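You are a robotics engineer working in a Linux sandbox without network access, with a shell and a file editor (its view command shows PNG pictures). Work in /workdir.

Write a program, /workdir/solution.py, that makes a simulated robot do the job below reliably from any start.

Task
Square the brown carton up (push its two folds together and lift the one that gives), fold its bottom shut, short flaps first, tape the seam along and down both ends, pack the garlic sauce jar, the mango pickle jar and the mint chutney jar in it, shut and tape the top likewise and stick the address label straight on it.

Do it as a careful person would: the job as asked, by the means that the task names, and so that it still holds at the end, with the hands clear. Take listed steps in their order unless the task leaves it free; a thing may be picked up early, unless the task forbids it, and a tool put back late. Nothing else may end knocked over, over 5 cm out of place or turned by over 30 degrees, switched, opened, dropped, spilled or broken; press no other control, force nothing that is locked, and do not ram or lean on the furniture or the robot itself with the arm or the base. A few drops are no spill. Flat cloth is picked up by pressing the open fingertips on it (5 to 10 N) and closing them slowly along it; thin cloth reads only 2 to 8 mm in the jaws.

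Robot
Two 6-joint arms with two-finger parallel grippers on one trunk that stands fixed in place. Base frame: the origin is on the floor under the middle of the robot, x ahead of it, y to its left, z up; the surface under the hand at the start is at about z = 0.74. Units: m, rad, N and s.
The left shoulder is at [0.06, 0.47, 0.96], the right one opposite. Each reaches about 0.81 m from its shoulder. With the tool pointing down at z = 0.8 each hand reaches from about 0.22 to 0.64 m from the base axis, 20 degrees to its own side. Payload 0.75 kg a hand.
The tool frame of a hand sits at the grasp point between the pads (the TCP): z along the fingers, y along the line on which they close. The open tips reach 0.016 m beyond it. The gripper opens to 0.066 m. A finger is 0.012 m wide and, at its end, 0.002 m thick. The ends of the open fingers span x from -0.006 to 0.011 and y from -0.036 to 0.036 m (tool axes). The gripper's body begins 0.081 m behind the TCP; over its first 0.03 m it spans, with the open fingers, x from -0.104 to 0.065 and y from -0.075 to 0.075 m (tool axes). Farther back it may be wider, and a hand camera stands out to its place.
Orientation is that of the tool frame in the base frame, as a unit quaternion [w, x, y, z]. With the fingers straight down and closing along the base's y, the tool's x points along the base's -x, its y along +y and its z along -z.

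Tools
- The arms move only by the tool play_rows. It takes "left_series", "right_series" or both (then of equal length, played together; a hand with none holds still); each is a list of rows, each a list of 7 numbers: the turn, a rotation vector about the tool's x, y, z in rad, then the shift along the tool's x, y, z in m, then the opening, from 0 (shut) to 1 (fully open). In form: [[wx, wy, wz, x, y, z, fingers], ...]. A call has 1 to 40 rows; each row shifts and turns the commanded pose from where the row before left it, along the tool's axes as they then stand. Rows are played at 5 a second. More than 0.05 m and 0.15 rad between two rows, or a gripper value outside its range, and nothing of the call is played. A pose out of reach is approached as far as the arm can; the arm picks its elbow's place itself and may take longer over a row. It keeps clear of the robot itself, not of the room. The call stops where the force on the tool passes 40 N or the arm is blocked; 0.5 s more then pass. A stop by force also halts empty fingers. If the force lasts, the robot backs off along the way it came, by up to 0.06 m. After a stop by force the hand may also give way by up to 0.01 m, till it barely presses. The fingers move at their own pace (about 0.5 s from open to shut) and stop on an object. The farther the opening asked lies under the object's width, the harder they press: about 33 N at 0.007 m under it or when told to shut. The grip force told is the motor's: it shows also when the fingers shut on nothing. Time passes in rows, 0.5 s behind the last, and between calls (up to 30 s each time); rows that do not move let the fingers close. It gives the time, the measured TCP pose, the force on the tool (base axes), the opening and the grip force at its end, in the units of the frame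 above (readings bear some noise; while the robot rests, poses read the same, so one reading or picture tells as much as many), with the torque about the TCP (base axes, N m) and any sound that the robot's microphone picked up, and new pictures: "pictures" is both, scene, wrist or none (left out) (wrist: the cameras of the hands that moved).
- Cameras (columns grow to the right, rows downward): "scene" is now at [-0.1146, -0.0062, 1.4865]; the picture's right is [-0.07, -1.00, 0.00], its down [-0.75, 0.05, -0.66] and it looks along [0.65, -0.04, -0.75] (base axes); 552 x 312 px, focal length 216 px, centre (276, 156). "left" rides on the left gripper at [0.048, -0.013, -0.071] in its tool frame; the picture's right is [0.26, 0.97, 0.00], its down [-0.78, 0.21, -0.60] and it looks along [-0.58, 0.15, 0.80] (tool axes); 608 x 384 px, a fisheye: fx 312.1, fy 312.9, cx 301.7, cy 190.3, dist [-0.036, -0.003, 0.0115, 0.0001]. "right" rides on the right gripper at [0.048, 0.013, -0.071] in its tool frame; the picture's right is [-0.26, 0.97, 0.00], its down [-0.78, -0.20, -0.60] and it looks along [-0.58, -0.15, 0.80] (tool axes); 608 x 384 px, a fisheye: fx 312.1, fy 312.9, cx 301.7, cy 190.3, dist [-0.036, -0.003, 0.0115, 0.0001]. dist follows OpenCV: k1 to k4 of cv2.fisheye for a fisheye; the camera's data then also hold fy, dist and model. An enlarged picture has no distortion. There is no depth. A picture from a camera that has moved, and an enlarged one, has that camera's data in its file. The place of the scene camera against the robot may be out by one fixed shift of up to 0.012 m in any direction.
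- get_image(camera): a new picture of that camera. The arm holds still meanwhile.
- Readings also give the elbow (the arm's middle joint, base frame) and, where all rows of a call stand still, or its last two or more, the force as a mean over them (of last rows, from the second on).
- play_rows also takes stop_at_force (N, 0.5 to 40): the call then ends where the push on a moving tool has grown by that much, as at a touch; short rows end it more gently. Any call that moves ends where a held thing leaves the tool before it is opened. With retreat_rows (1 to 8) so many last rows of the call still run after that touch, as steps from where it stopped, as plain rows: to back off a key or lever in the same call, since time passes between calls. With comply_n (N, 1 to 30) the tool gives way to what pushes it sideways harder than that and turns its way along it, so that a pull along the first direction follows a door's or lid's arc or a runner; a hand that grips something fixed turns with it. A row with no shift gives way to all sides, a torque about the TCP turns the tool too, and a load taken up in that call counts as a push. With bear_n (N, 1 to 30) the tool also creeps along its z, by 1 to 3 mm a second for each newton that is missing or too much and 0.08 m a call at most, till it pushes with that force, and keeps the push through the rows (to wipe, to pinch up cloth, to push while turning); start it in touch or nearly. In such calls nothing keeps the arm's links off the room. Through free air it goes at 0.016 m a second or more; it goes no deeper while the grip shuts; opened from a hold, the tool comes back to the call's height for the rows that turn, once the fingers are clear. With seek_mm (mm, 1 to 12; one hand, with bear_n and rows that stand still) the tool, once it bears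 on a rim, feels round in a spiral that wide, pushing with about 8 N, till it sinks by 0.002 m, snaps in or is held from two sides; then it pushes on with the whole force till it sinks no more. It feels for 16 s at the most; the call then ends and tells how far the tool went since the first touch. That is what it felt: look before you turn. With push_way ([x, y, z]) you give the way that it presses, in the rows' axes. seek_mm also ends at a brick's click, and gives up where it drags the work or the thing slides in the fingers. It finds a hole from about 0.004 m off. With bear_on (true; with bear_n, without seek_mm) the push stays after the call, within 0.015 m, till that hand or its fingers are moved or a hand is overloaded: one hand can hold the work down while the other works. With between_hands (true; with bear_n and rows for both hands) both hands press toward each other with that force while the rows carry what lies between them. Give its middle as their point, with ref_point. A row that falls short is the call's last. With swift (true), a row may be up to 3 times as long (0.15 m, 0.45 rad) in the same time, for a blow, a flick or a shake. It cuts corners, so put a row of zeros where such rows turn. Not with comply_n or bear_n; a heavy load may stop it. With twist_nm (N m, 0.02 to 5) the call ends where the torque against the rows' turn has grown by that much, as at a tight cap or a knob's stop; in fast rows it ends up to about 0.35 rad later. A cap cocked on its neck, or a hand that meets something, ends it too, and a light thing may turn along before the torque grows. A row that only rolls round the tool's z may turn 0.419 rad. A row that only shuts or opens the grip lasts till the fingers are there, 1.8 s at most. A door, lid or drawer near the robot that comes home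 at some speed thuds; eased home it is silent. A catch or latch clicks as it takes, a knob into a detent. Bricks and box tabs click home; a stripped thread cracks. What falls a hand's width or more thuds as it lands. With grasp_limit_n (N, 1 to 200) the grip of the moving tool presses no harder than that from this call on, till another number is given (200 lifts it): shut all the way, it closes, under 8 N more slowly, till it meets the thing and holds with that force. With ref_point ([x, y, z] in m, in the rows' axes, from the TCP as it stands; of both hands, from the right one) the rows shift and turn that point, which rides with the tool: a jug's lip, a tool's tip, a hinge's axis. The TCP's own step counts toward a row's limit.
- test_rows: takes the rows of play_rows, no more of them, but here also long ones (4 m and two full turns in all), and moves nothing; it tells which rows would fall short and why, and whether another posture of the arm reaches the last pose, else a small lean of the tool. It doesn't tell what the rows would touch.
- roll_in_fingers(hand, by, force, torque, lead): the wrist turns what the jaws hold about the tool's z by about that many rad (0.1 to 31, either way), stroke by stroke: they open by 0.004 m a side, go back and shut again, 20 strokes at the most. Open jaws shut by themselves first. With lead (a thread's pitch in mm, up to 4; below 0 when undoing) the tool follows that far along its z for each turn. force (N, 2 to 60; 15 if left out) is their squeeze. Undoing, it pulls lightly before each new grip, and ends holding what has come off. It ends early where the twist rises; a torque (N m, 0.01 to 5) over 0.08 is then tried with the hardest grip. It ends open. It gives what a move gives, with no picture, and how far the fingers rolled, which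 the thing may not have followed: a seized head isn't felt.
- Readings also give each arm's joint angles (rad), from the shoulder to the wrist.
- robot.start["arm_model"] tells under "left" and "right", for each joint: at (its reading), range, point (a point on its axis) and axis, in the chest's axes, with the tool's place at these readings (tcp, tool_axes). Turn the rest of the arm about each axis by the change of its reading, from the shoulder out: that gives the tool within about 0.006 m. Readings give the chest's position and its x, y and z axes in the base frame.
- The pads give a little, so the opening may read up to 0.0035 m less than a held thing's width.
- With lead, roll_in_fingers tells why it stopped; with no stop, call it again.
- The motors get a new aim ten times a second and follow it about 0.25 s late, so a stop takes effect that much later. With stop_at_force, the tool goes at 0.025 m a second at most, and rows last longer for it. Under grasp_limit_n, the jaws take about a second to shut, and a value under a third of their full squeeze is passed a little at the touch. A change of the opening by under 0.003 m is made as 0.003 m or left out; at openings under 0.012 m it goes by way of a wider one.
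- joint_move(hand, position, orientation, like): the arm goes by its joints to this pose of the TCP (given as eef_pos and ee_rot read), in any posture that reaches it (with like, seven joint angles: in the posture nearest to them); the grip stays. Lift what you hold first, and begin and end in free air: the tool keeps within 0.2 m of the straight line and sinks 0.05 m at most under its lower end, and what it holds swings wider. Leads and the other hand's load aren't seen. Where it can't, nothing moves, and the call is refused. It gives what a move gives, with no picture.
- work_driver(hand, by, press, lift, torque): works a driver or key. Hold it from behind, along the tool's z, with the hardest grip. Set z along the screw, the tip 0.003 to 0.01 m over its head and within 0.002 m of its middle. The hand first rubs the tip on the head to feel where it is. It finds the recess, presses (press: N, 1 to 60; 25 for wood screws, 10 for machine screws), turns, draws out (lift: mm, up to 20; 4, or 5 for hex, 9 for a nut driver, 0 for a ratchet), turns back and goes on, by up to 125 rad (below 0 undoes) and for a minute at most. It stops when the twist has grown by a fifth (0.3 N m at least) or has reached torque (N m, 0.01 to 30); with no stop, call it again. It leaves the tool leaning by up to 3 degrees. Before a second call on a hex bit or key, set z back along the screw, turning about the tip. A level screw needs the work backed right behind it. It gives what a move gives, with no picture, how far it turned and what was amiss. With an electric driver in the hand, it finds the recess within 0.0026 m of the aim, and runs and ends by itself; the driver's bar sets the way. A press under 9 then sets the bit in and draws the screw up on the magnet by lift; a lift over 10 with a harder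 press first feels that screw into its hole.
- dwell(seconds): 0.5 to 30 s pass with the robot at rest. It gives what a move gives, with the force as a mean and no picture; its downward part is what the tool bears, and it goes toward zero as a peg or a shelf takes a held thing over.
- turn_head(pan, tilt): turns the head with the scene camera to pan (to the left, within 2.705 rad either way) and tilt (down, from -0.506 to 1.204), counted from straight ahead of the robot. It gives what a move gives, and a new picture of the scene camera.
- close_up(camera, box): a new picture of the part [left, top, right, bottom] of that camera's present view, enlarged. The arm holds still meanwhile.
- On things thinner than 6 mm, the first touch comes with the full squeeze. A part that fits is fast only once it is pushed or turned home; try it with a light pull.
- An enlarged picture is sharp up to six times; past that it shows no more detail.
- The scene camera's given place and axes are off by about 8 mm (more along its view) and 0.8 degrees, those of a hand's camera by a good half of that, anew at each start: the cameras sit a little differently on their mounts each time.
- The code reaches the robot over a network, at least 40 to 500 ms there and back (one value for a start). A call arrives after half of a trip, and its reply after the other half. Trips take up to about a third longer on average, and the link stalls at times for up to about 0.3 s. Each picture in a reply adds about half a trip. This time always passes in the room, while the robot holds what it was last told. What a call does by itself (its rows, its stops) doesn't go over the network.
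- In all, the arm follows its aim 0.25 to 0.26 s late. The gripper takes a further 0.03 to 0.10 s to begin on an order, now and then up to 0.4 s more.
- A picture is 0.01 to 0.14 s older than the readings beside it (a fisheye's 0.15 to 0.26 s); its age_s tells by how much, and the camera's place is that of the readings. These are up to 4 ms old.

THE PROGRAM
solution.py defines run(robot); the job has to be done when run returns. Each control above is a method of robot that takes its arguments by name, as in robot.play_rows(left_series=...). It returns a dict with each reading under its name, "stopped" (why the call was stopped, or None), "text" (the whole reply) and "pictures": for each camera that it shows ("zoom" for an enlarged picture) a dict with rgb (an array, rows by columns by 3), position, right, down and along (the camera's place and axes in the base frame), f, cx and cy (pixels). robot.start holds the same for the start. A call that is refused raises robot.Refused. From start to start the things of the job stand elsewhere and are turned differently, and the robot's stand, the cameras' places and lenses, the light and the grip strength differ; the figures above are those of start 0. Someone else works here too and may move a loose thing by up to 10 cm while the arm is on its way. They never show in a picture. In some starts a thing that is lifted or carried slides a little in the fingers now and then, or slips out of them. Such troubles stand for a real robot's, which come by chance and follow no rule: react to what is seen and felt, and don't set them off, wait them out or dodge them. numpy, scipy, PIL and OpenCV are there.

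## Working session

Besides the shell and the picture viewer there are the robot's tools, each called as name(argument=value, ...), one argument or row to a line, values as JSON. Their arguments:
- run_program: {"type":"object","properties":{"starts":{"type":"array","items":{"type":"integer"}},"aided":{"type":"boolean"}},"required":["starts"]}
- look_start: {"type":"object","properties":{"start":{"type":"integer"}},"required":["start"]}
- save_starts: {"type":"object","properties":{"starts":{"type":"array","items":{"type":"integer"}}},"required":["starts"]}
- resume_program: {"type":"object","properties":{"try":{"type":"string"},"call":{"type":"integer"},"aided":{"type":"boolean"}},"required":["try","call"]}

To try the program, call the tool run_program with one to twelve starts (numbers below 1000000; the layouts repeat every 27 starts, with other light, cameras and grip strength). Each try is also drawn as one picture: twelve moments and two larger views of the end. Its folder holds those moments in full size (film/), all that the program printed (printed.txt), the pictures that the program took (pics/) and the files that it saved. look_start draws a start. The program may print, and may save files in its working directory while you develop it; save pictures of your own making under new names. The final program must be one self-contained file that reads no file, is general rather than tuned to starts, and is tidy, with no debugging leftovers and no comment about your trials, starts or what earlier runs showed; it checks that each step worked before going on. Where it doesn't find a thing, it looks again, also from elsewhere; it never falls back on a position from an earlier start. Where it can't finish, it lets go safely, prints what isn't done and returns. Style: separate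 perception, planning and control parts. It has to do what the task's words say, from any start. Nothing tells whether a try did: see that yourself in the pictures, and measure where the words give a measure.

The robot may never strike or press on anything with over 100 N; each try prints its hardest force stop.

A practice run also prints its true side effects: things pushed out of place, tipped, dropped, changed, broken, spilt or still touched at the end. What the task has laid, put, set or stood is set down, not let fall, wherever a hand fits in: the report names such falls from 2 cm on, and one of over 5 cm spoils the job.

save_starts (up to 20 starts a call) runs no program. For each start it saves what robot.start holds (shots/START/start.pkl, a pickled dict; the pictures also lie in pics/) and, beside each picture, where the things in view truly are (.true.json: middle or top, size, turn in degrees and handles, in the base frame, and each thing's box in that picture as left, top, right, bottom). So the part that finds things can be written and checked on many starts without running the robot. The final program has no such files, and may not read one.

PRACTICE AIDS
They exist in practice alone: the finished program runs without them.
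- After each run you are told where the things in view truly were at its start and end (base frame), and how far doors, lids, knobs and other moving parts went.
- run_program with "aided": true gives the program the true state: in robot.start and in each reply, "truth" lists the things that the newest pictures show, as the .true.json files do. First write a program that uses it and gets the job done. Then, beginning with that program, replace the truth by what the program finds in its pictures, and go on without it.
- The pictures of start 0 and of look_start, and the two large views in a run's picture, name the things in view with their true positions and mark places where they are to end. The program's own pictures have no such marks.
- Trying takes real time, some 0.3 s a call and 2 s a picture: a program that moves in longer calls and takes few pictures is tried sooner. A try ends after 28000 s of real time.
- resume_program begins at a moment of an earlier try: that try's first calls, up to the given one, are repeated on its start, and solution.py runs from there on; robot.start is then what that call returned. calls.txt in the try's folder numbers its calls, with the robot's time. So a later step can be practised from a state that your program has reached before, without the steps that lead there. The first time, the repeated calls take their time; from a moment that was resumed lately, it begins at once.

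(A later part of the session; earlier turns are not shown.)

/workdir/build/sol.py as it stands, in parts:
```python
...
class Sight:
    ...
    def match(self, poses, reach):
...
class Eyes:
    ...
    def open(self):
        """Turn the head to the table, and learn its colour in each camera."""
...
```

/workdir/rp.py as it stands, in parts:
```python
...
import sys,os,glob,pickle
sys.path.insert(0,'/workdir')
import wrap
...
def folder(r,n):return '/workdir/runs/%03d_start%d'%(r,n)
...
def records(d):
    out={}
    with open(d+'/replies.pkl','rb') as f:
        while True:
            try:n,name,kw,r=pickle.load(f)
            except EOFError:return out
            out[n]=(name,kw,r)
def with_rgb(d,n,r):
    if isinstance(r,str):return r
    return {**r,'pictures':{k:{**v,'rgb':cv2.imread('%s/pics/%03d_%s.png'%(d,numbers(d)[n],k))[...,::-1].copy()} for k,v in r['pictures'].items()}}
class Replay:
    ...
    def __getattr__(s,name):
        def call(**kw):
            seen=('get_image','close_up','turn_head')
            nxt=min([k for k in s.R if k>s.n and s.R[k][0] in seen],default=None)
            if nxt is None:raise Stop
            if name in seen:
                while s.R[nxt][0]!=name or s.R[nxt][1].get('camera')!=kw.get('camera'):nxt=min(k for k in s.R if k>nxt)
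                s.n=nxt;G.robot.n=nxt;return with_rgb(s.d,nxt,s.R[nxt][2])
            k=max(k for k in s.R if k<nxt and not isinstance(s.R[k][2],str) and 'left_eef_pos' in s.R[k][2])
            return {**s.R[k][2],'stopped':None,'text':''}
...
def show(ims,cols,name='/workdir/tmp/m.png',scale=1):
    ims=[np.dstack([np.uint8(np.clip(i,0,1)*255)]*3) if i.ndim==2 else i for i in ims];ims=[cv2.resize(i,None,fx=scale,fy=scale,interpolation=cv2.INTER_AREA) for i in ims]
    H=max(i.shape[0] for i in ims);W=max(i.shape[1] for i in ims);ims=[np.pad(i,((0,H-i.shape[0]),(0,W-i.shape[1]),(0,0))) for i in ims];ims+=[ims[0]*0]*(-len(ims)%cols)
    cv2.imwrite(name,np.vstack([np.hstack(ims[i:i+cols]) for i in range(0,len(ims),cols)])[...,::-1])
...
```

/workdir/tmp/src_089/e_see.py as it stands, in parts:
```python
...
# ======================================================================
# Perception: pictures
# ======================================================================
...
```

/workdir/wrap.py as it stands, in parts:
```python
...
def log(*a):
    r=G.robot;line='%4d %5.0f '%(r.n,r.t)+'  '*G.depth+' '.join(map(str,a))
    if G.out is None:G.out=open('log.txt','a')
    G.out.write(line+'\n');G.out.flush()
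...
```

```bash
cd /workdir; cat > tmp/q1.py <<'E'
import sys;sys.path.insert(0,'/workdir')
from rp import *
d=folder(89,245);R=records(d)
for n in (34,36,37,38):
    r=R[n][2];print(n,R[n][0],r['text'][:300].replace('\n',' | '));print(r['left_joint angles'])
print(JOINT_LOW,JOINT_HIGH)
d=folder(89,249);R=records(d)
ims=[]
for n in R:
    if n<45 and R[n][0]=='get_image' and R[n][1]['camera']=='left':ims.append(with_rgb(d,n,R[n][2])['pictures']['left']['rgb'])
show(ims,3,scale=0.7)
E
python3 tmp/q1.py; sed -n '/^def table_tint/,/^def search_carton/p' src/e_see.py | head -150
```

```text
34 dwell time_s: 59.4 | left_eef_pos: [0.5131, -0.0291, 0.9208] | left_ee_rot: [0.389, 0.811, -0.202, 0.388] | left_wrist_force: [10.9, -13.4, -8.5] | left_mean force: [10.73, -13.51, -8.87] | left_torque: [0.22, 0.02, 0.37] | left_finger_gap: 0.066 | left_grasp_force: 0.0 | left_joint angles: [0.761, 0.693, 0.0, 1.412, -1.
[0.761, 0.693, 0.0, 1.412, -1.145, -0.271, -1.576]
36 play_rows time_s: 61.9 | left_eef_pos: [0.4755, -0.0222, 0.8706] | left_ee_rot: [0.236, 0.834, -0.301, 0.398] | left_wrist_force: [8.9, -9.9, -12.5] | left_torque: [-0.16, 0.12, -0.35] | left_finger_gap: 0.066 | left_grasp_force: 0.1 | left_joint angles: [0.866, 0.677, 0.0, 1.504, -1.419, -0.012, -1.543] | left_elbow: [0.211
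[0.866, 0.677, 0.0, 1.504, -1.419, -0.012, -1.543]
37 joint_move time_s: 63.1 | left_eef_pos: [0.475, -0.0214, 0.8672] | left_ee_rot: [0.234, 0.835, -0.3, 0.396] | left_wrist_force: [-0.9, 1.2, 1.8] | left_torque: [0.02, -0.03, -0.06] | left_finger_gap: 0.066 | left_grasp_force: 0.0 | left_joint angles: [0.866, 0.681, 0.0, 1.504, -1.408, -0.01, -1.552] | left_elbow: [0.2121, 0.2
[0.866, 0.681, 0.0, 1.504, -1.408, -0.01, -1.552]
38 play_rows time_s: 64.3 | left_eef_pos: [0.4749, -0.0213, 0.8667] | left_ee_rot: [0.234, 0.836, -0.301, 0.396] | left_wrist_force: [0.5, -1.4, -0.6] | left_torque: [0.12, -0.04, 0.08] | left_finger_gap: 0.066 | left_grasp_force: 0.1 | left_joint angles: [0.867, 0.682, 0.0, 1.506, -1.403, -0.01, -1.557] | left_elbow: [0.2121, 
[0.867, 0.682, 0.0, 1.506, -1.403, -0.01, -1.557]
[-3.054  -1.815   0.035  -3.054  -1.8326 -3.054 ] [3.054  1.2217 3.106  3.054  2.199  3.054 ]
def table_tint(pictures):
    """The table's colour for one camera: the greenest of what fills much of these pictures."""
    log = np.vstack([log_colours(picture["rgb"])[::3, ::3].reshape(-1, 3) for picture in pictures])
    ratios = log[:, :2] - log[:, 1:]
    lit = ratios[(log[:, 1] > 4.2) & (ratios[:, 1] > -0.05)]
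    tint = np.median(lit[lit[:, 0] <= np.percentile(lit[:, 0], 12)], axis=0)
    return np.median(lit[np.abs(lit - tint).sum(axis=1) < 0.08], axis=0)


class View:
    """A picture, the pose of the camera that took it, and the tints in it."""

    def __init__(self, picture, T, table):
        self.rgb, self.T = np.asarray(picture["rgb"]), T
        self.f = np.array([picture["f"], picture.get("fy") or picture["f"]])
        self.centre = np.array([picture["cx"], picture["cy"]]) - 0.5
        self.dist = picture["dist"] if picture.get("model") == "fisheye" else None
        log = log_colours(self.rgb)
        self.light = log[..., 1]
        self.tint = (log[..., :2] - log[..., 1:] - table).astype(np.float32)
        self.dark = (log.max(axis=2) < 4.0).astype(np.float32)
        self.brown = np.clip((self.tint.sum(axis=2) - 0.03) / 0.49, 0, 1)

    def like(self, tint, within):
        """1 where the picture has this tint, falling through a half at this distance from it."""
        return np.clip(1.5 - np.linalg.norm(self.tint - np.float32(tint), axis=2) / within, 0, 1)

    def red(self):
        return np.clip((self.tint[..., 0] - self.tint[..., 1] - 0.2) / 0.6, 0, 1)

    def white(self, share=0.7):
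        """1 where the picture has no colour and is as bright as the paper in it, falling through a half at this share of that."""
        plain = self.like(WHITE, 0.25)
        paper = np.percentile(self.light * (plain > 0.5), 99.5)
        return np.clip(0.5 + (np.exp(self.light - paper) - share) / (1 - share), 0, 1) * plain

    def _bend(self, t):
        k, s = self.dist, t * t
        return 1 + s * (k[0] + s * (k[1] + s * (k[2] + s * k[3])))

    def project(self, points, T=None):
        T = self.T if T is None else T
        p = (np.asarray(points, float) - T[:3, 3]) @ T[:3, :3]
        if self.dist is None:
            return self.centre + self.f * p[..., :2] / np.maximum(p[..., 2:], 1e-3)
        r = np.linalg.norm(p[..., :2], axis=-1, keepdims=True) + 1e-12
        t = np.arctan2(r, p[..., 2:])
        return self.centre + self.f * p[..., :2] * t * self._bend(np.minimum(t, 1.5)) / r

    def rays(self, pixels):
        v = (np.asarray(pixels, float) - self.centre) / self.f
        z = np.ones_like(v[..., :1])
        if self.dist is not None:
            t = d = np.linalg.norm(v, axis=-1, keepdims=True) + 1e-12
            for _ in range(6):
                t = d / self._bend(t)
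            v, z = v / d * np.sin(t), np.cos(t)
        return np.concatenate([v, z], -1) @ self.T[:3, :3].T

    def on_level(self, pixels, height):
        v = self.rays(pixels)
        return self.T[:3, 3] + v * (height - self.T[2, 3]) / np.minimum(v[..., 2:], -1e-3)

    def inside(self, pixels, margin=2):
        return ((pixels >= margin) & (pixels < np.array(self.rgb.shape[1::-1]) - 1 - margin)).all(axis=-1)

    def sample(self, image, pixels):
        grid = pixels.reshape(-1, pixels.shape[-2], 2).astype(np.float32)
        values = cv2.remap(image.astype(np.float32), grid[..., 0], grid[..., 1], cv2.INTER_LINEAR, borderMode=cv2.BORDER_CONSTANT)
        return values.reshape(pixels.shape[:-1] + image.shape[2:])

    def scale(self, point):
        """Pixels to the metre at a point."""
        return self.f[0] / np.linalg.norm(point - self.T[:3, 3])


# ======================================================================
# Perception: fitting shapes to pictures
# ======================================================================

def placed(poses, owner, points):
    return np.einsum("nij,nj->ni", poses[owner, :3, :3], points) + poses[owner, :3, 3]


def first_hit(origin, rays, poses, halves):
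    """How far each ray goes till it meets a box; infinite if it meets none."""
    start = np.einsum("bji,bj->bi", poses[:, :3, :3], origin - poses[:, :3, 3])[:, None]
    way = rays @ poses[:, :3, :3] + 1e-12
    a, b = (-halves[:, None] - start) / way, (halves[:, None] - start) / way
    near, far = np.minimum(a, b).max(axis=2), np.maximum(a, b).min(axis=2)
    return np.where((near <= far) & (near > 0), near, np.inf).min(axis=0)


class Boxes:
    """A shape made of boxes, each with a pose of its own, and points along their edges."""

    def __init__(self, halves, step=0.007):
        owner, points, ways = [], [], []
        for i, half in enumerate(halves):
            for axis, s, t in itertools.product(range(3), (-1, 1), (-1, 1)):
                n = int(2 * half[axis] / step) * int(half[axis] > 0.005)
                p = np.tile(half * np.roll([0, s, t], axis), (n, 1))
                p[:, axis] = half[axis] * (2 * (np.arange(n) + 0.5) / max(n, 1) - 1)
                owner += [i] * n
                points.append(p)
                ways.append(np.tile(np.eye(3)[axis], (n, 1)))
        self.halves, self.owner, self.points, self.ways = halves, np.array(owner), np.vstack(points), np.vstack(ways)

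    def edges(self, view, poses, which=slice(None)):
        """The edge points in the room and in the picture, and the edges' normals there."""
        world = placed(poses, self.owner[which], self.points[which])
        pixels = view.project(world)
        tangent = view.project(placed(poses, self.owner[which], self.points[which] + 0.001 * self.ways[which])) - pixels
        return world, pixels, tangent[:, ::-1] * [1, -1] / (np.linalg.norm(tangent, axis=1, keepdims=True) + 1e-9)

    def outline(self, view, poses):
        """The points on the outline, by box and in its axes, and the picture's outward normals there."""
        _, pixels, normal = self.edges(view, poses)

        def solid(k, which):
            return np.isfinite(first_hit(view.T[:3, 3], view.rays(pixels[which] + k * normal[which]), poses, self.halves))

        keep = np.flatnonzero(view.inside(pixels))
        behind = solid(-0.3, keep)
        on_outline = behind != solid(0.3, keep)
        keep, behind = keep[on_outline], behind[on_outline]
        normal[keep] *= np.where(behind, 1, -1)[:, None]
        keep = keep[solid(-4, keep) & ~solid(4, keep)]
        return self.owner[keep], self.points[keep], normal[keep]


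class Hull:
    """A convex shape, given by its corners."""

    def __init__(self, corners):
        self.corners = np.asarray(corners, float)

    def outline(self, view, poses):
        eye = np.linalg.inv(poses[0]) @ view.T
        rays = self.corners - eye[:3, 3]
        rays /= np.linalg.norm(rays, axis=1, keepdims=True)
        flat = rays @ axes(rays.mean(axis=0), x=eye[:3, 0])
        a = self.corners[cv2.convexHull(np.float32(1000 * flat[:, :2] / np.maximum(flat[:, 2:], 0.02)), returnPoints=False)[:, 0]]
        ways = np.roll(a, -1, axis=0) - a
        counts = (np.linalg.norm(ways, axis=1) / 0.003).astype(int) + 1
        side = np.repeat(np.arange(len(a)), counts)
        points = a[side] + ways[side] * np.concatenate([(np.arange(n) + 0.5) / n for n in counts])[:, None]
        pixels = view.project(apply(poses[0], points))
        tangent = view.project(apply(poses[0], points + 0.01 * ways[side])) - pixels
        keep = view.inside(pixels)
```

View /workdir/tmp/m.png

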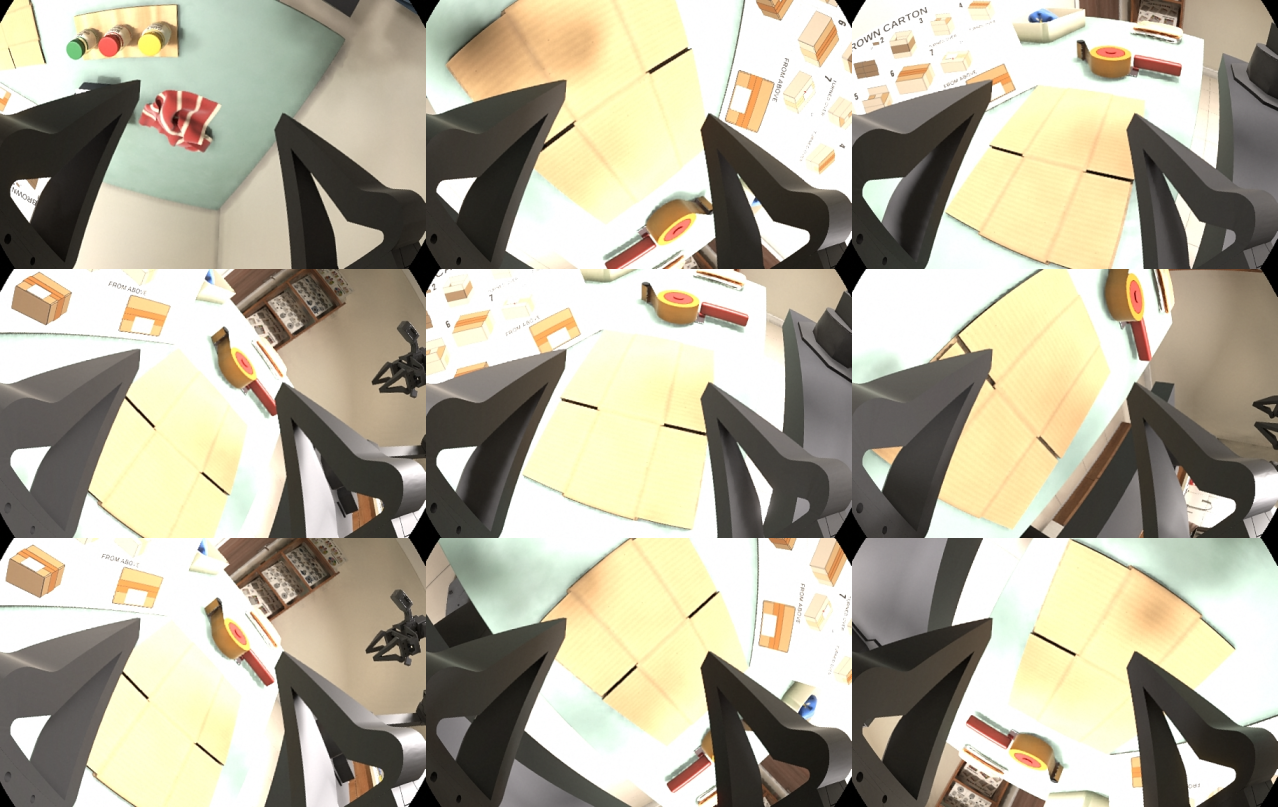

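```bash
cd /workdir; sed -n 1,22p src/e_see.py; sed -n '/^class Hull/,$p' src/e_see.py | sed -n '20,345p'
```

```text
from d_plan import *

# ======================================================================
# Perception: pictures
# ======================================================================

# Tints: the logarithms of red over green and of green over blue, less those of the table.
GREEN_TABLE, WHITE, BROWN, ORANGE, RED = (0.0, 0.0), (0.15, -0.06), (0.34, 0.26), (0.52, 0.8), (1.14, 0.05)
LIDS = {"garlic sauce jar": (0.37, 0.96), "mango pickle jar": (1.39, 0.11), "mint chutney jar": (-0.51, 0.43)}


def camera_pose(picture):
    R = np.column_stack([picture["right"], picture["down"], picture["along"]])
    return pose(picture["position"], Rotation.from_matrix(R).as_matrix())


def log_colours(rgb):
    return np.log(cv2.GaussianBlur(np.asarray(rgb, np.float32), (0, 0), 0.7) + 6)


def table_tint(pictures):
    """The table's colour for one camera: the greenest of what fills much of these pictures."""
        normal = tangent[:, ::-1] * [1, -1] / (np.linalg.norm(tangent, axis=1, keepdims=True) + 1e-9)
        return np.zeros(keep.sum(), int), points[keep], normal[keep]


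def brick(middle, size):
    return CORNERS * np.asarray(size) / 2 + middle


def rounded(middle, size, radius):
    ball = np.array([unit(v) for v in itertools.product((0, 0.5, 1), repeat=3) if any(v)])
    return np.vstack([middle + corner * (np.asarray(size) / 2 - radius + radius * ball) for corner in CORNERS])


def drum(middle, radius, low, high):
    t = np.linspace(0, 2 * np.pi, 32, endpoint=False)
    return np.vstack([np.column_stack([middle[0] + radius * np.cos(t), middle[1] + radius * np.sin(t), np.full(32, z)]) for z in (low, high)])


class Sight:
    """A shape in a view, the mask that shows it there, and the places where its outline has been found."""

    def __init__(self, view, shape, mask, dark_hides=True):
        self.view, self.shape, self.mask, self.dark_hides = view, shape, mask, dark_hides
        self.sought = 0

    def match(self, poses, reach):
        view = self.view
        owner, points, normal = self.shape.outline(view, poses)
        self.sought, self.found = len(owner), (owner, points, normal, np.zeros(0))
        if not self.sought:
            return
        pixels, steps = view.project(placed(poses, owner, points)), np.arange(-reach - 4, reach + 5)
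        line = pixels[:, None] + steps[:, None] * normal[:, None]
        mask, seen = view.sample(self.mask, line), view.inside(line)
        fall = mask[:, 2:-6] + mask[:, 3:-5] - mask[:, 5:-3] - mask[:, 6:-2]
        good = (mask[:, :-8] > 0.7) & (mask[:, 8:] < 0.5) & seen[:, :-8] & seen[:, 8:]
        if self.dark_hides:
            light = view.sample(view.light, line)
            good &= (light[:, 8:] > light[:, :-8] - 0.6) & (light[:, 8:] > 3.9)
        score = fall * good * (1 - 0.5 * np.abs(steps[4:-4]) / reach)
        best, row = np.clip(score.argmax(axis=1), 1, 2 * reach - 1), np.arange(self.sought)
        before, peak, after = (fall[row, best + k] for k in (-1, 0, 1))
        offset = best - reach + np.clip((after - before) / (2 * np.maximum(2 * peak - before - after, 1e-3)), -1, 1)
        found = score[row, best] > 0.3
        self.found = owner[found], points[found], normal[found], ((pixels * normal).sum(axis=1) + offset)[found]

    def errors(self, poses, camera):
        owner, points, normal, goal = self.found
        return (self.view.project(placed(poses, owner, points), camera) * normal).sum(axis=1) - goal


def gauss_newton(misfit, x, rounds=3):
    """Lessen misfit(x), errors in standard deviations with outliers among them, and x itself. Also gives the normal matrix."""
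    for _ in range(rounds):
        errors = misfit(x)
        slopes = np.column_stack([(misfit(x + d) - errors) / 1e-3 for d in np.eye(len(x)) * 1e-3])
        weighted = slopes.T / (1 + (errors / 2) ** 2)
        normal = weighted @ slopes + np.eye(len(x))
        x = x - np.linalg.solve(normal, weighted @ errors + x)
    return x, normal


class Fit:
    """Finds the numbers x, each about 0 +- 1, with which build(x), the shapes' poses and the camera's, match the sights best."""

    def __init__(self, sights, build, count, reaches):
        def misfit(x, spread=1.0):
            poses, camera = build(x)
            return np.concatenate([sight.errors(poses, camera) for sight in sights]) / spread

        self.x = np.zeros(count)
        for reach in reaches:
            poses, sights[0].view.T = build(self.x)
            for sight in sights:
                sight.match(poses, int(reach))
            self.x, self.normal = gauss_newton(lambda x: misfit(x, max(reach / 4, 0.7)), self.x)
        self.poses, sights[0].view.T = build(self.x)
        self.errors = misfit(self.x)
        self.matched = int((np.abs(self.errors) < 2).sum())
        self.share = self.matched / max(sum(sight.sought for sight in sights), 1)


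def nudged(T, x):
    """A pose shifted by the first three numbers and turned about its origin by the last three."""
    return pose(T[:3, 3] + x[:3], rot_exp(x[3:6]) @ T[:3, :3])


def slid(T, x):
    """A pose shifted on its level by the first two numbers and turned about the vertical by the third."""
    return nudged(T, np.array([x[0], x[1], 0, 0, 0, x[2]]))


def narrowing(view, point, distance):
    """How far to seek an outline, in pixels and round by round, that may be this far off."""
    return np.geomspace(max(view.scale(point) * distance, 4), 3.5, 5)


def fit_on_level(sights, T, off=0.012):
    """The pose of a thing that stands or lies within this distance of the pose T, and the fit."""
    view = sights[0].view
    fit = Fit(sights, lambda x: (slid(T, x * [0.02, 0.02, 0.2])[None], view.T), 3, narrowing(view, T[:3, 3], off))
    return fit.poses[0], fit


def silhouette(view, pieces, T, shrink=1.0):
    """A mask of convex pieces, given by their corners in the frame T."""
    image = np.zeros((np.array(view.rgb.shape[:2]) / shrink).astype(int), np.uint8)
    for corners in pieces:
        pixels = (view.project(apply(T, corners)) + 0.5) / shrink - 0.5
        cv2.fillConvexPoly(image, cv2.convexHull(np.int32(np.round(np.clip(pixels, -3000, 3000) * 8))), 1, shift=3)
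    return image


def search(view, mask, pieces, T, turns, within=1.0):
    """Where on its level, within a distance of T and turned from it by one of these angles, a thing fills the mask best. Also how well."""
    shrink = max(view.scale(T[:3, 3]) / 250, 1.0)
    small = cv2.resize(mask, tuple((np.array(mask.shape[::-1]) / shrink).astype(int)), interpolation=cv2.INTER_AREA)
    origin = view.project(T[:3, 3])
    grid = (np.dstack(np.meshgrid(np.arange(small.shape[1]), np.arange(small.shape[0]))) + 0.5) * shrink - 0.5
    places = view.on_level(grid, T[2, 3])
    far = np.linalg.norm(places - T[:3, 3], axis=2) > within
    best = (-np.inf, T)
    for turn in turns:
        U = turned(T, rot(Z, turn), T[:3, 3])
        inner = silhouette(view, pieces, U, shrink)
        rim = cv2.dilate(inner, np.ones((7, 7), np.uint8)) - inner
        if not inner.any() or not rim.any():
            continue
        kernel = np.float32(inner / inner.sum() - 0.7 * rim / rim.sum())
        anchor = np.clip(np.round((origin + 0.5) / shrink - 0.5), 0, np.array(small.shape[::-1]) - 1).astype(int)
        score = np.where(far, -1, cv2.filter2D(small, -1, kernel, anchor=tuple(anchor.tolist()), borderType=cv2.BORDER_CONSTANT))
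        at = np.unravel_index(score.argmax(), score.shape)
        if score[at] > best[0]:
            best = (float(score[at]), pose(places[at], U[:3, :3]))
    return best[1], best[0]


# ======================================================================
# Perception: the things of the job
# ======================================================================

class Look:
    """How a thing looks: its convex pieces in its own frame, and the mask of a view that shows them."""

    def __init__(self, name, pieces, mask, turns=True, share=0.5):
        self.name, self.pieces, self.mask, self.turns, self.share = name, pieces, mask, turns, share
        self.size = np.abs(np.vstack(pieces)).max()

    def sights(self, view):
        mask = self.mask(view)
        return [Sight(view, Hull(corners), mask, dark_hides=False) for corners in self.pieces]

    def find(self, view, T, within, turn):
        """Its pose within this distance and this turn of T, or None."""
        turns = np.linspace(-turn, turn, 2 * (turn // 7) + 1) if self.turns else [0]
        U, score = search(view, self.mask(view), self.pieces, T, turns, within)
        if score < 0.4:
            return None
        U, fit = fit_on_level(self.sights(view), U)
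        return None if fit.share < self.share else U if self.turns else pose(U[:3, 3], T[:3, :3])


def closed(mask, size):
    return cv2.morphologyEx(mask, cv2.MORPH_CLOSE, np.ones((size, size), np.uint8))


JAR_LOOKS = {name: Look(name, [drum((0, 0), 0.02, 0.0525, JAR_HEIGHT)], lambda view, tint=tint: view.like(tint, 0.4), turns=False)
             for name, tint in LIDS.items()}
GUN_ROLL = drum((0.0347, 0.008), 0.055, -0.024, 0.022)
GUN_LOOK = Look("tape gun", [drum((0.0375, 0.0075), 0.037, 0.0228, 0.023), rounded([-0.088, -0.017, 0], (0.129, 0.0205, 0.032), 0.004)], View.red)
LABEL_LOOK = Look("address label", [brick((0, 0, 0), (*LABEL, 0.0002))], lambda view: closed(view.white(), 5))
LEAFLET_LOOK = Look("leaflet", [np.array([[x, y, z] for x, z in ((0, 0), (0.153, 0.265)) for y in (-0.21, 0.21)])],
                    lambda view: closed(view.white(0.86), int(view.f[0] * 0.065)), share=0.15)


def find_lid(view, foot, within=0.02):
    """The foot of a jar that stands within this distance of a spot, or None. From close by a lid glares, so this goes by its edge."""
    t = np.linspace(0, 2 * np.pi, 40, endpoint=False)
    rim, log = np.column_stack([np.cos(t), np.sin(t), 0 * t]), log_colours(view.rgb)
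    for reach, step in ((within, 0.0015), (0.0015, 0.0003)):
        grid = np.arange(-reach, reach + step / 2, step)
        feet = foot + np.array([[x, y, 0] for x in grid for y in grid])
        inner, outer = (view.sample(log, view.project(feet[:, None] + JAR_HEIGHT * Z + radius * rim)) for radius in (0.0183, 0.0207))
        across, along = (np.linalg.norm(inner - other, axis=2) for other in (outer, np.roll(inner, 1, axis=1)))
        score = (np.tanh(across / 0.3) - np.tanh(along / 0.6)).mean(axis=1)
        foot = feet[score.argmax()]
    return foot if score.max() > 0.55 else None


def fit_grip(view, hand, grip):
    """The hand's pose on the gun that it took with this grip and that has drooped since, and the share of the outline that is found."""
    red = view.red()
    sights = [Sight(view, Hull(GUN_ROLL), np.maximum(view.like(ORANGE, 0.35), red))] + [Sight(view, Hull(p), red) for p in GUN_LOOK.pieces]

    def fit(droop):
        def build(x):
            gun = hand @ np.linalg.inv(drooped(grip, droop + 6 * x[0]))
            return nudged(gun, x[1:] * np.repeat([0.003, 0.012], 3))[None], view.T

        return Fit(sights, build, 7, narrowing(view, hand[:3, 3], 0.012))

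    best = max(map(fit, (0, 6, 12, 18)), key=lambda f: f.matched)
    return np.linalg.inv(best.poses[0]) @ hand, best.share


def find_edge(view):
    """How far ahead the table begins."""
    xs, green = np.arange(0.15, 0.5, 0.002), view.like(GREEN_TABLE, 0.1) * (1 - view.dark)
    lines = view.sample(green, view.project(np.array([[[x, y, TABLE] for x in xs] for y in np.linspace(-0.3, 0.3, 25)])))
    return float(np.median(xs[np.cumsum(0.5 - lines, axis=1)[:, :100].argmax(axis=1)]))


def search_carton(view, carton, within, turns):
    """Where a carton of this shape fills the brown of a view best, and how well."""
    K, score = search(view, view.like(BROWN, 0.22), carton.but(K=np.eye(4)).corners(), carton.K, turns, within)
    return carton.but(K=K), score


def fit_carton(view, carton, off=0.02):
    """The carton whose outline matches the view, from one that is this far off; also the share of the outline that is found."""
    def state(x):
        flaps = dict(lower=carton.lower + 2 * x[4:8] * (min(carton.lower) < 45), upper=carton.upper + 4 * x[8:] * (not carton.taped())) if len(x) > 4 else {}
        return carton.but(K=slid(carton.K, x[:3] * [0.02, 0.02, 0.2]), square=carton.square + 8 * x[3] * (carton.square != FLAT), **flaps).rested()

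    sight = Sight(view, Boxes(carton.panels()[1]), view.brown)
    fit = Fit([sight], lambda x: (state(x).panels()[0], view.T), 12 if carton.stands() else 4, narrowing(view, carton.middle(), off))
    return state(fit.x).but(lower=carton.lower), fit.share


def find_flaps(view, carton):
    """The carton with its upper flaps where the corrugation shows on their ends. Where none shows, an end is turned away or hidden."""
    grain = np.sqrt(np.maximum(cv2.cornerMinEigenVal(np.log(np.exp(view.light) + 12), 5), 0))
    ridges = np.tanh(cv2.morphologyEx(grain, cv2.MORPH_TOPHAT, np.ones((13, 13), np.uint8)) / 0.12)
    end = np.linspace([-0.9, 0, 1], [0.9, 0, 1], 30)

    def support(side, angle):
        poses, halves = carton.folded(side, angle).panels()
        points = apply(poses[8 + side], end * halves[8 + side])
        rays, others = points - view.T[:3, 3], np.arange(12) != 8 + side
        lengths, pixels = np.linalg.norm(rays, axis=1), view.project(points)
        rays /= lengths[:, None]
        seen = view.inside(pixels) & (first_hit(view.T[:3, 3], rays, poses[others], halves[others]) > lengths)
        facing = -rays @ poses[8 + side, :3, 2]
        score = (view.sample(ridges, pixels) * (facing > 0.05) - 0.35 * np.clip(facing / 0.3, 0.4 * (facing > 0.05), 1)) * seen
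        return score.mean() - 0.002 * abs(angle - expected[side])

    expected = carton.upper
    for side in (NEAR, FAR, LEFT, RIGHT) * 2:
        carton = carton.folded(side, max(np.arange(-8, 91, 2.0), key=lambda angle: support(side, angle)))
    return carton


def match_carton(view, carton):
    """The carton that matches a view, with its upper flaps if it stands, and the share of its outline that is found."""
    carton, share = fit_carton(view, carton)
    if carton.stands():
        return fit_carton(view, carton if carton.taped() else find_flaps(view, carton), 0.008)
    return fit_carton(view, carton.but(square=FLAT).rested(), 0.008) if carton.square < 8 else (carton, share)


# ======================================================================
# Perception: calibration
# ======================================================================

POSE_SPREAD = np.array([0.02, 0.02, 0.02, 0.05, 0.05, 0.05])
ARM_SPREAD = np.array([0.017, 0.017, 0.017, 0.05, 0.05, 0.05, 0.004, 0.004, 0.004, 0.006, 0.006, 0.006])
SCENE_SPREAD = np.array([0.009, 0.009, 0.009, 0.011, 0.011, 0.011])


def locate_camera(view, carton, off):
    """The camera's pose from the carton's outline, and the matrix that weighs errors in it; None if the outline is not found."""
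    (poses, halves), T = carton.panels(), view.T
    fit = Fit([Sight(view, Boxes(halves), view.brown)], lambda x: (poses, nudged(T, x * POSE_SPREAD)), 6, np.geomspace(off, 3.5, 7))
    if fit.share < 0.4 or fit.matched < 40:
        return None
    doubt = np.linalg.inv(fit.normal) * np.outer(POSE_SPREAD, POSE_SPREAD) + np.diag([2e-4] * 3 + [5e-4] * 3) ** 2
    return view.T, np.linalg.cholesky(np.linalg.inv(doubt)).T


class Calibration:
    """The joints' zero errors, the cameras' true places and the flat carton's, from views of that carton."""

    def __init__(self, mounts, scene, carton=None):
        self.given_mounts, self.given_scene, self.seen_carton = mounts, scene, carton
        self.looks, self.x = [], np.zeros(33)

    def zero(self, hand, x=None):
        return self._arm(hand, self.x if x is None else x)[:6]

    def mount(self, hand, x=None):
        errors = self._arm(hand, self.x if x is None else x)
        return self.given_mounts[hand] @ pose(errors[6:9], rot_exp(errors[9:]))

    @staticmethod
    def _arm(hand, x):
        return x[9:].reshape(2, 12)[HANDS.index(hand)] * ARM_SPREAD

    def camera(self, name, joints=None, x=None):
        x = self.x if x is None else x
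        if name == "scene":
            return nudged(self.given_scene, x[3:9] * SCENE_SPREAD)
        return forward(name, joints + self.zero(name, x)) @ self.mount(name, x)

    def carton(self, x=None):
        return self.seen_carton.but(K=slid(self.seen_carton.K, (self.x if x is None else x)[:3] * 0.03))

    def add(self, name, joints, view):
        """Learn from one more view. False if the carton is not found in it."""
        known = sum(look[0] == name for look in self.looks) >= 3
        carton, back = self.carton(), np.linalg.inv(view.T) @ self.camera(name, joints)
        found = locate_camera(view, carton, 25 if known or name == "scene" else 50)
        if found:
            self.looks.append((name, joints, carton.K, found[0] @ back, found[1]))
            self.x = least_squares(self.misfit, self.x, method="lm").x
        return bool(found)

    def misses(self, x):
        back = np.linalg.inv(self.carton(x).K)
        for name, joints, K, T, weight in self.looks:
            U = K @ back @ self.camera(name, joints, x)
            yield weight @ np.r_[U[:3, 3] - T[:3, 3], rot_log(U[:3, :3] @ T[:3, :3].T)]

    def misfit(self, x):
        return np.concatenate([e / (1 + e @ e / 400) ** 0.25 for e in self.misses(x)] + [x])

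    def drop_strays(self):
```

```bash
cd /workdir; cat > tmp/q2.py <<'E'
import sys;sys.path.insert(0,'/workdir')
from rp import *
import glob
for d in sorted(glob.glob('runs/08[69]_*')):
    R=records(d);o={}
    for n in R:
        if n>80:break
        if R[n][0] in('get_image','close_up') and not isinstance(R[n][2],str):
            c=R[n][1]['camera'];p=list(with_rgb(d,n,R[n][2])['pictures'].values())[0]['rgb']
            if c=='scene' and n not in (16,15):continue
            h,w=p.shape[:2];o.setdefault(c,[]).append((p[:h//2,w//4:-w//4,0]>=250).mean())
    L=open(d+'/log.txt').read()
    print(d[5:],{k:round(float(np.mean(v)),2) for k,v in o.items()},L.count('left not found'),L.count('right not found'),re.findall(r'looks (\d+)',L))
E
python3 tmp/q2.py; sed -n '/def drop_strays/,$p' src/e_see.py; sed -n '/^def ease/,/^def /p;/^def within_limits/,/^def /p;/^def inverse/,/^def /p;/^def drawn_in/,/^def /p' src/a_geometry.py; sed -n '/^def between/,$p' src/c_space.py
```

```text
086_start216 {'left': 0.1, 'right': 0.0, 'scene': 0.0} 0 0 ['16']
086_start217 {'left': 0.07, 'right': 0.03, 'scene': 0.03} 0 0 ['17']
086_start218 {'left': 0.01, 'right': 0.02, 'scene': 0.02} 0 0 ['17']
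086_start219 {'left': 0.4, 'right': 0.04, 'scene': 0.01} 2 0 ['15']
086_start220 {'left': 0.19, 'right': 0.0, 'scene': 0.09} 0 0 ['17']
086_start221 {'left': 0.27, 'right': 0.06, 'scene': 0.02} 1 0 ['16']
086_start223 {'left': 0.0, 'right': 0.0, 'scene': 0.0} 0 0 ['17']
086_start225 {'left': 0.09, 'right': 0.05, 'scene': 0.0} 0 0 ['16']
086_start228 {'left': 0.12, 'right': 0.01, 'scene': 0.0} 0 0 ['17']
086_start233 {'left': 0.2, 'right': 0.04, 'scene': 0.0} 1 0 ['16']
086_start238 {'left': 0.0, 'right': 0.0, 'scene': 0.0} 0 0 ['17']
086_start242 {'left': 0.06, 'right': 0.0, 'scene': 0.16} 0 0 ['17']
089_start245 {'left': 0.06, 'right': 0.0, 'scene': 0.01} 0 0 []
089_start248 {'left': 0.12, 'right': 0.02, 'scene': 0.1} 0 0 ['17']
089_start249 {'left': 0.63, 'right': 0.05, 'scene': 0.0} 36 0 []
089_start251 {'left': 0.04, 'right': 0.01, 'scene': 0.01} 2 0 ['15']
089_start253 {'left': 0.06, 'right': 0.06, 'scene': 0.05} 0 0 ['17']
089_start254 {'left': 0.0, 'right': 0.07, 'scene': 0.02} 3 0 ['14']
089_start256 {'left': 0.08, 'right': 0.01, 'scene': 0.14} 0 0 ['17']
089_start257 {'left': 0.01, 'right': 0.0, 'scene': 0.02} 0 0 ['17']
089_start258 {'left': 0.06, 'right': 0.0, 'scene': 0.0} 0 0 ['17']
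089_start259 {'left': 0.0, 'right': 0.17, 'scene': 0.06} 0 0 ['17']
089_start261 {'left': 0.17, 'right': 0.02, 'scene': 0.0} 1 0 ['16']
089_start262 {'left': 0.04, 'right': 0.01, 'scene': 0.0} 0 0 ['17']
    def drop_strays(self):
        """Forget the views that do not agree with the rest."""
        misses = [np.linalg.norm(e) for e in self.misses(self.x)]
        self.looks = [look for look, miss in zip(self.looks, misses) if miss < max(12, 4 * np.median(misses))]
        self.x = least_squares(self.misfit, self.x, method="lm").x
def inverse(hand, T, near):
    """The joint angles for a pose that follow on from the angles near, or None."""
    found = postures(hand, T)
    for q in found:
        q[[3, 5]] += 2 * np.pi * np.round((near - q)[[3, 5]] / (2 * np.pi))
    return min(found, key=lambda q: np.abs(q - near).sum(), default=None)


def drawn_in(hand, T, most=0.02):
def drawn_in(hand, T, most=0.02):
    """A pose that is just out of reach, drawn toward the shoulder till it is in reach."""
    d = T[:3, 3] - T[:3, 2] * HAND_LENGTH - SHOULDER[hand]
    return shifted(T, -unit(d) * np.clip(np.linalg.norm(d) - (UPPER_ARM + FOREARM - 0.003), 0, most))


def within_limits(q, margin=0.09):
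def within_limits(q, margin=0.09):
    return q is not None and (q > JOINT_LOW + margin).all() and (q < JOINT_HIGH - margin).all()


def joint_lag(hand, q):
def between(a, b, step=0.08):
    n = int(np.abs((b - a) * [1.5, 1.5, 1, 0.6, 0.6, 0.4]).max() / step) + 2
    return [a + (b - a) * t for t in np.linspace(0, 1, n)]


def find_route(start, goal, gap, wanted=0.03):
    """Joint angles to pass on the way to a goal so that gap(q) stays near what is wanted or what the ends allow."""
    ends = [(q, min(gap(q), wanted)) for q in (start, goal)]

    def free(a, b):
        for q in between(a, b):
            needed = min(wanted, *(g + 0.03 * np.abs(q - e).max() for e, g in ends)) - 0.004
            if gap(q) < needed:
                return False
        return True

    if free(start, goal):
        return [goal]
    rng = np.random.default_rng(0)
    trees = [[[start]], [[goal]]]
    for turn in range(600):
        grown, other = trees[turn % 2], trees[1 - turn % 2]
        mix = rng.uniform()
        q = start * mix + goal * (1 - mix) + [0, -0.3, -0.1, 0, 0, 0] + rng.normal(size=6) * (0.2 + turn / 600)
        q = np.clip(q, np.maximum(JOINT_LOW + 0.1, [-9, -9, STRETCHED + 0.25, -9, -9, -9]), JOINT_HIGH - 0.1)
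        branch = min(grown, key=lambda b: np.abs(b[-1] - q).sum() + 0.5 * len(b))
        if gap(q) < wanted or not free(branch[-1], q):
            continue
        grown.append(branch + [q])
        for rest in sorted(other, key=lambda b: np.abs(b[-1] - q).sum() + 0.5 * len(b))[:2]:
            if free(q, rest[-1]):
                route = grown[-1] + rest[::-1]
                return (route if turn % 2 == 0 else route[::-1])[1:]
    raise Trouble("there is no free way for the arm")
```

```bash
cd /workdir; cat > tmp/q1.py <<'E'
import sys;sys.path.insert(0,'/workdir')
from rp import *
d=folder(89,245);R=records(d)
r=R[36][2];print([l for l in r['text'].split('\n') if not re.match('(left|right)_|chest|time|head',l)]);print(len(R[36][1]['left_series']));print(np.round(R[36][1]['left_series'],3))
import glob
n=m=0
for d in sorted(glob.glob('runs/08[569]_*')):
    R=records(d)
    for k,(name,kw,r) in R.items():
        if not isinstance(r,str) and ('out of reach' in r['text'] or 'short' in r['text']):print(d,k,[l[:200] for l in r['text'].split('\n') if 'reach' in l or 'short' in l],r['left_joint angles'],r['right_joint angles'])
E
python3 tmp/q1.py | head -50; sed -n '/^def ease/,/^def /p;/^def joint_paths/,/^def /p;/^def postures/,/^def /p' src/a_geometry.py src/c_space.py
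```

```text
["left hand out of reach, approached as far as the arm can: row 4 (row 4: the arm can't take that pose from this posture; short by 0.005 m and 0.035 rad)", "left joints allow a turn about the tool's z of: [3.142, -6.283]"]
13
[[ 0.063 -0.062  0.073 -0.024  0.     0.002  1.   ]
 [ 0.058 -0.043  0.076 -0.019 -0.001  0.001  1.   ]
 [ 0.056 -0.027  0.08  -0.015  0.     0.     1.   ]
 [ 0.052 -0.01   0.083 -0.01   0.002 -0.001  1.   ]
 [ 0.046  0.006  0.084 -0.006  0.003 -0.002  1.   ]
 [ 0.039  0.022  0.084 -0.002  0.005 -0.003  1.   ]
 [ 0.031  0.038  0.083  0.002  0.007 -0.004  1.   ]
 [ 0.022  0.052  0.08   0.006  0.009 -0.005  1.   ]
 [ 0.011  0.065  0.076  0.009  0.011 -0.006  1.   ]
 [-0.001  0.077  0.071  0.013  0.013 -0.007  1.   ]
 [-0.013  0.088  0.064  0.016  0.016 -0.008  1.   ]
 [-0.026  0.097  0.057  0.019  0.018 -0.008  1.   ]
 [-0.039  0.104  0.048  0.021  0.02  -0.008  1.   ]]
runs/085_start217 394 ["left hand out of reach, approached as far as the arm can: row 17 (row 17: the arm can't take that pose from this posture; short by 0.022 m and 0.087 rad)"] [0.579, 0.017, 0.0, 1.868, -1.154, 0.021, 0.401] [0.293, -0.649, 0.0, 2.086, -0.023, 1.522, 0.328]
runs/085_start218 58 ["right hand out of reach, approached as far as the arm can: row 5 (row 5: the arm can't take that pose from this posture; short by 0.018 m and 0.105 rad)"] [0.318, -0.653, 0.0, 2.08, -0.056, 1.553, 0.323] [0.642, 0.162, 0.0, 2.009, -0.888, 0.003, 1.829]
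runs/086_start216 270 ["left hand out of reach, approached as far as the arm can: row 14 (row 14: the arm can't take that pose from this posture; short by 0.016 m and 0.105 rad)"] [0.546, -0.101, 0.0, 1.782, -1.143, -0.014, -0.494] [0.333, -0.644, 0.0, 2.073, -0.127, 1.552, 0.333]
runs/086_start217 159 ["right hand out of reach, approached as far as the arm can: row 16 (row 16: the arm can't take that pose from this posture; short by 0.01 m and 0.052 rad)"] [0.691, 0.075, 0.0, 1.707, 0.864, 0.885, 1.649] [0.321, -0.204, 0.0, 1.913, -0.995, 0.017, 0.616]
runs/086_start219 718 ["left hand out of reach, approached as far as the arm can: row 27 (row 27: the arm can't take that pose from this posture; short by 0.022 m and 0.122 rad)"] [0.764, 0.012, 0.0, 1.963, -1.452, 0.021, -0.838] [0.377, 0.396, 0.0, 1.653, 1.1, 1.185, 0.873]
runs/086_start233 202 ["right hand out of reach, approached as far as the arm can: row 17 (row 17: the arm can't take that pose from this posture; short by 0.019 m and 0.087 rad)"] [0.702, -0.014, 0.0, 1.833, 0.902, 0.805, 1.81] [0.372, -0.133, 0.0, 1.82, -1.33, 0.003, 0.925]
runs/089_start245 36 ["left hand out of reach, approached as far as the arm can: row 4 (row 4: the arm can't take that pose from this posture; short by 0.005 m and 0.035 rad)"] [0.866, 0.677, 0.0, 1.504, -1.419, -0.012, -1.543] [0.312, -0.656, 0.0, 2.091, -0.056, 1.545, 0.311]
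def postures(hand, T):
    """The joint angles that reach a pose: wrist bent forward first, then backward."""
    m = MIRROR[hand]
    d = T[:3, 3] - T[:3, 2] * HAND_LENGTH - SHOULDER[hand]
    reach = np.linalg.norm(d)
    if not 0.12 < reach < UPPER_ARM + FOREARM - 0.002:
        return []
    waist, pitch = np.arctan2(d[1], d[0]), np.arctan2(np.hypot(d[0], d[1]), d[2])
    upper = pitch - np.arccos((UPPER_ARM**2 + reach**2 - FOREARM**2) / (2 * UPPER_ARM * reach))
    fore = pitch + np.arccos((FOREARM**2 + reach**2 - UPPER_ARM**2) / (2 * FOREARM * reach))
    M = (_rz(waist) @ _ry(fore)).T @ T[:3, :3]
    return [np.array([m * waist, upper - ELBOW_SET, fore - upper + ELBOW_SET,
                      m * np.arctan2(s * M[1, 2], s * M[0, 2]), s * np.arccos(np.clip(M[2, 2], -1, 1)),
                      m * np.arctan2(s * M[2, 1], -s * M[2, 0])]) for s in (1, -1)]


def inverse(hand, T, near):
def ease(hand, q):
    """How far a posture is from the arm's limits, in rad: joint ends, full stretch and a straight wrist."""
    return min((q - JOINT_LOW).min(), (JOINT_HIGH - q).min(), (q[2] - STRETCHED) * 0.7, abs(q[4]) * 0.7)


def joint_paths(hand, poses):
def joint_paths(hand, poses):
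    """The unbroken joint paths through a list of poses, one for each way of the wrist."""
    found = []
    for q in postures(hand, poses[0]):
        path = [q]
        for T in poses[1:]:
            q = inverse(hand, T, path[-1])
            if q is None or np.abs(q - path[-1]).max() > 1.2:
                break
            path.append(q)
        if len(path) == len(poses) and all(within_limits(q) for q in path):
            found.append(path)
    return found


def between(a, b, step=0.08):
```

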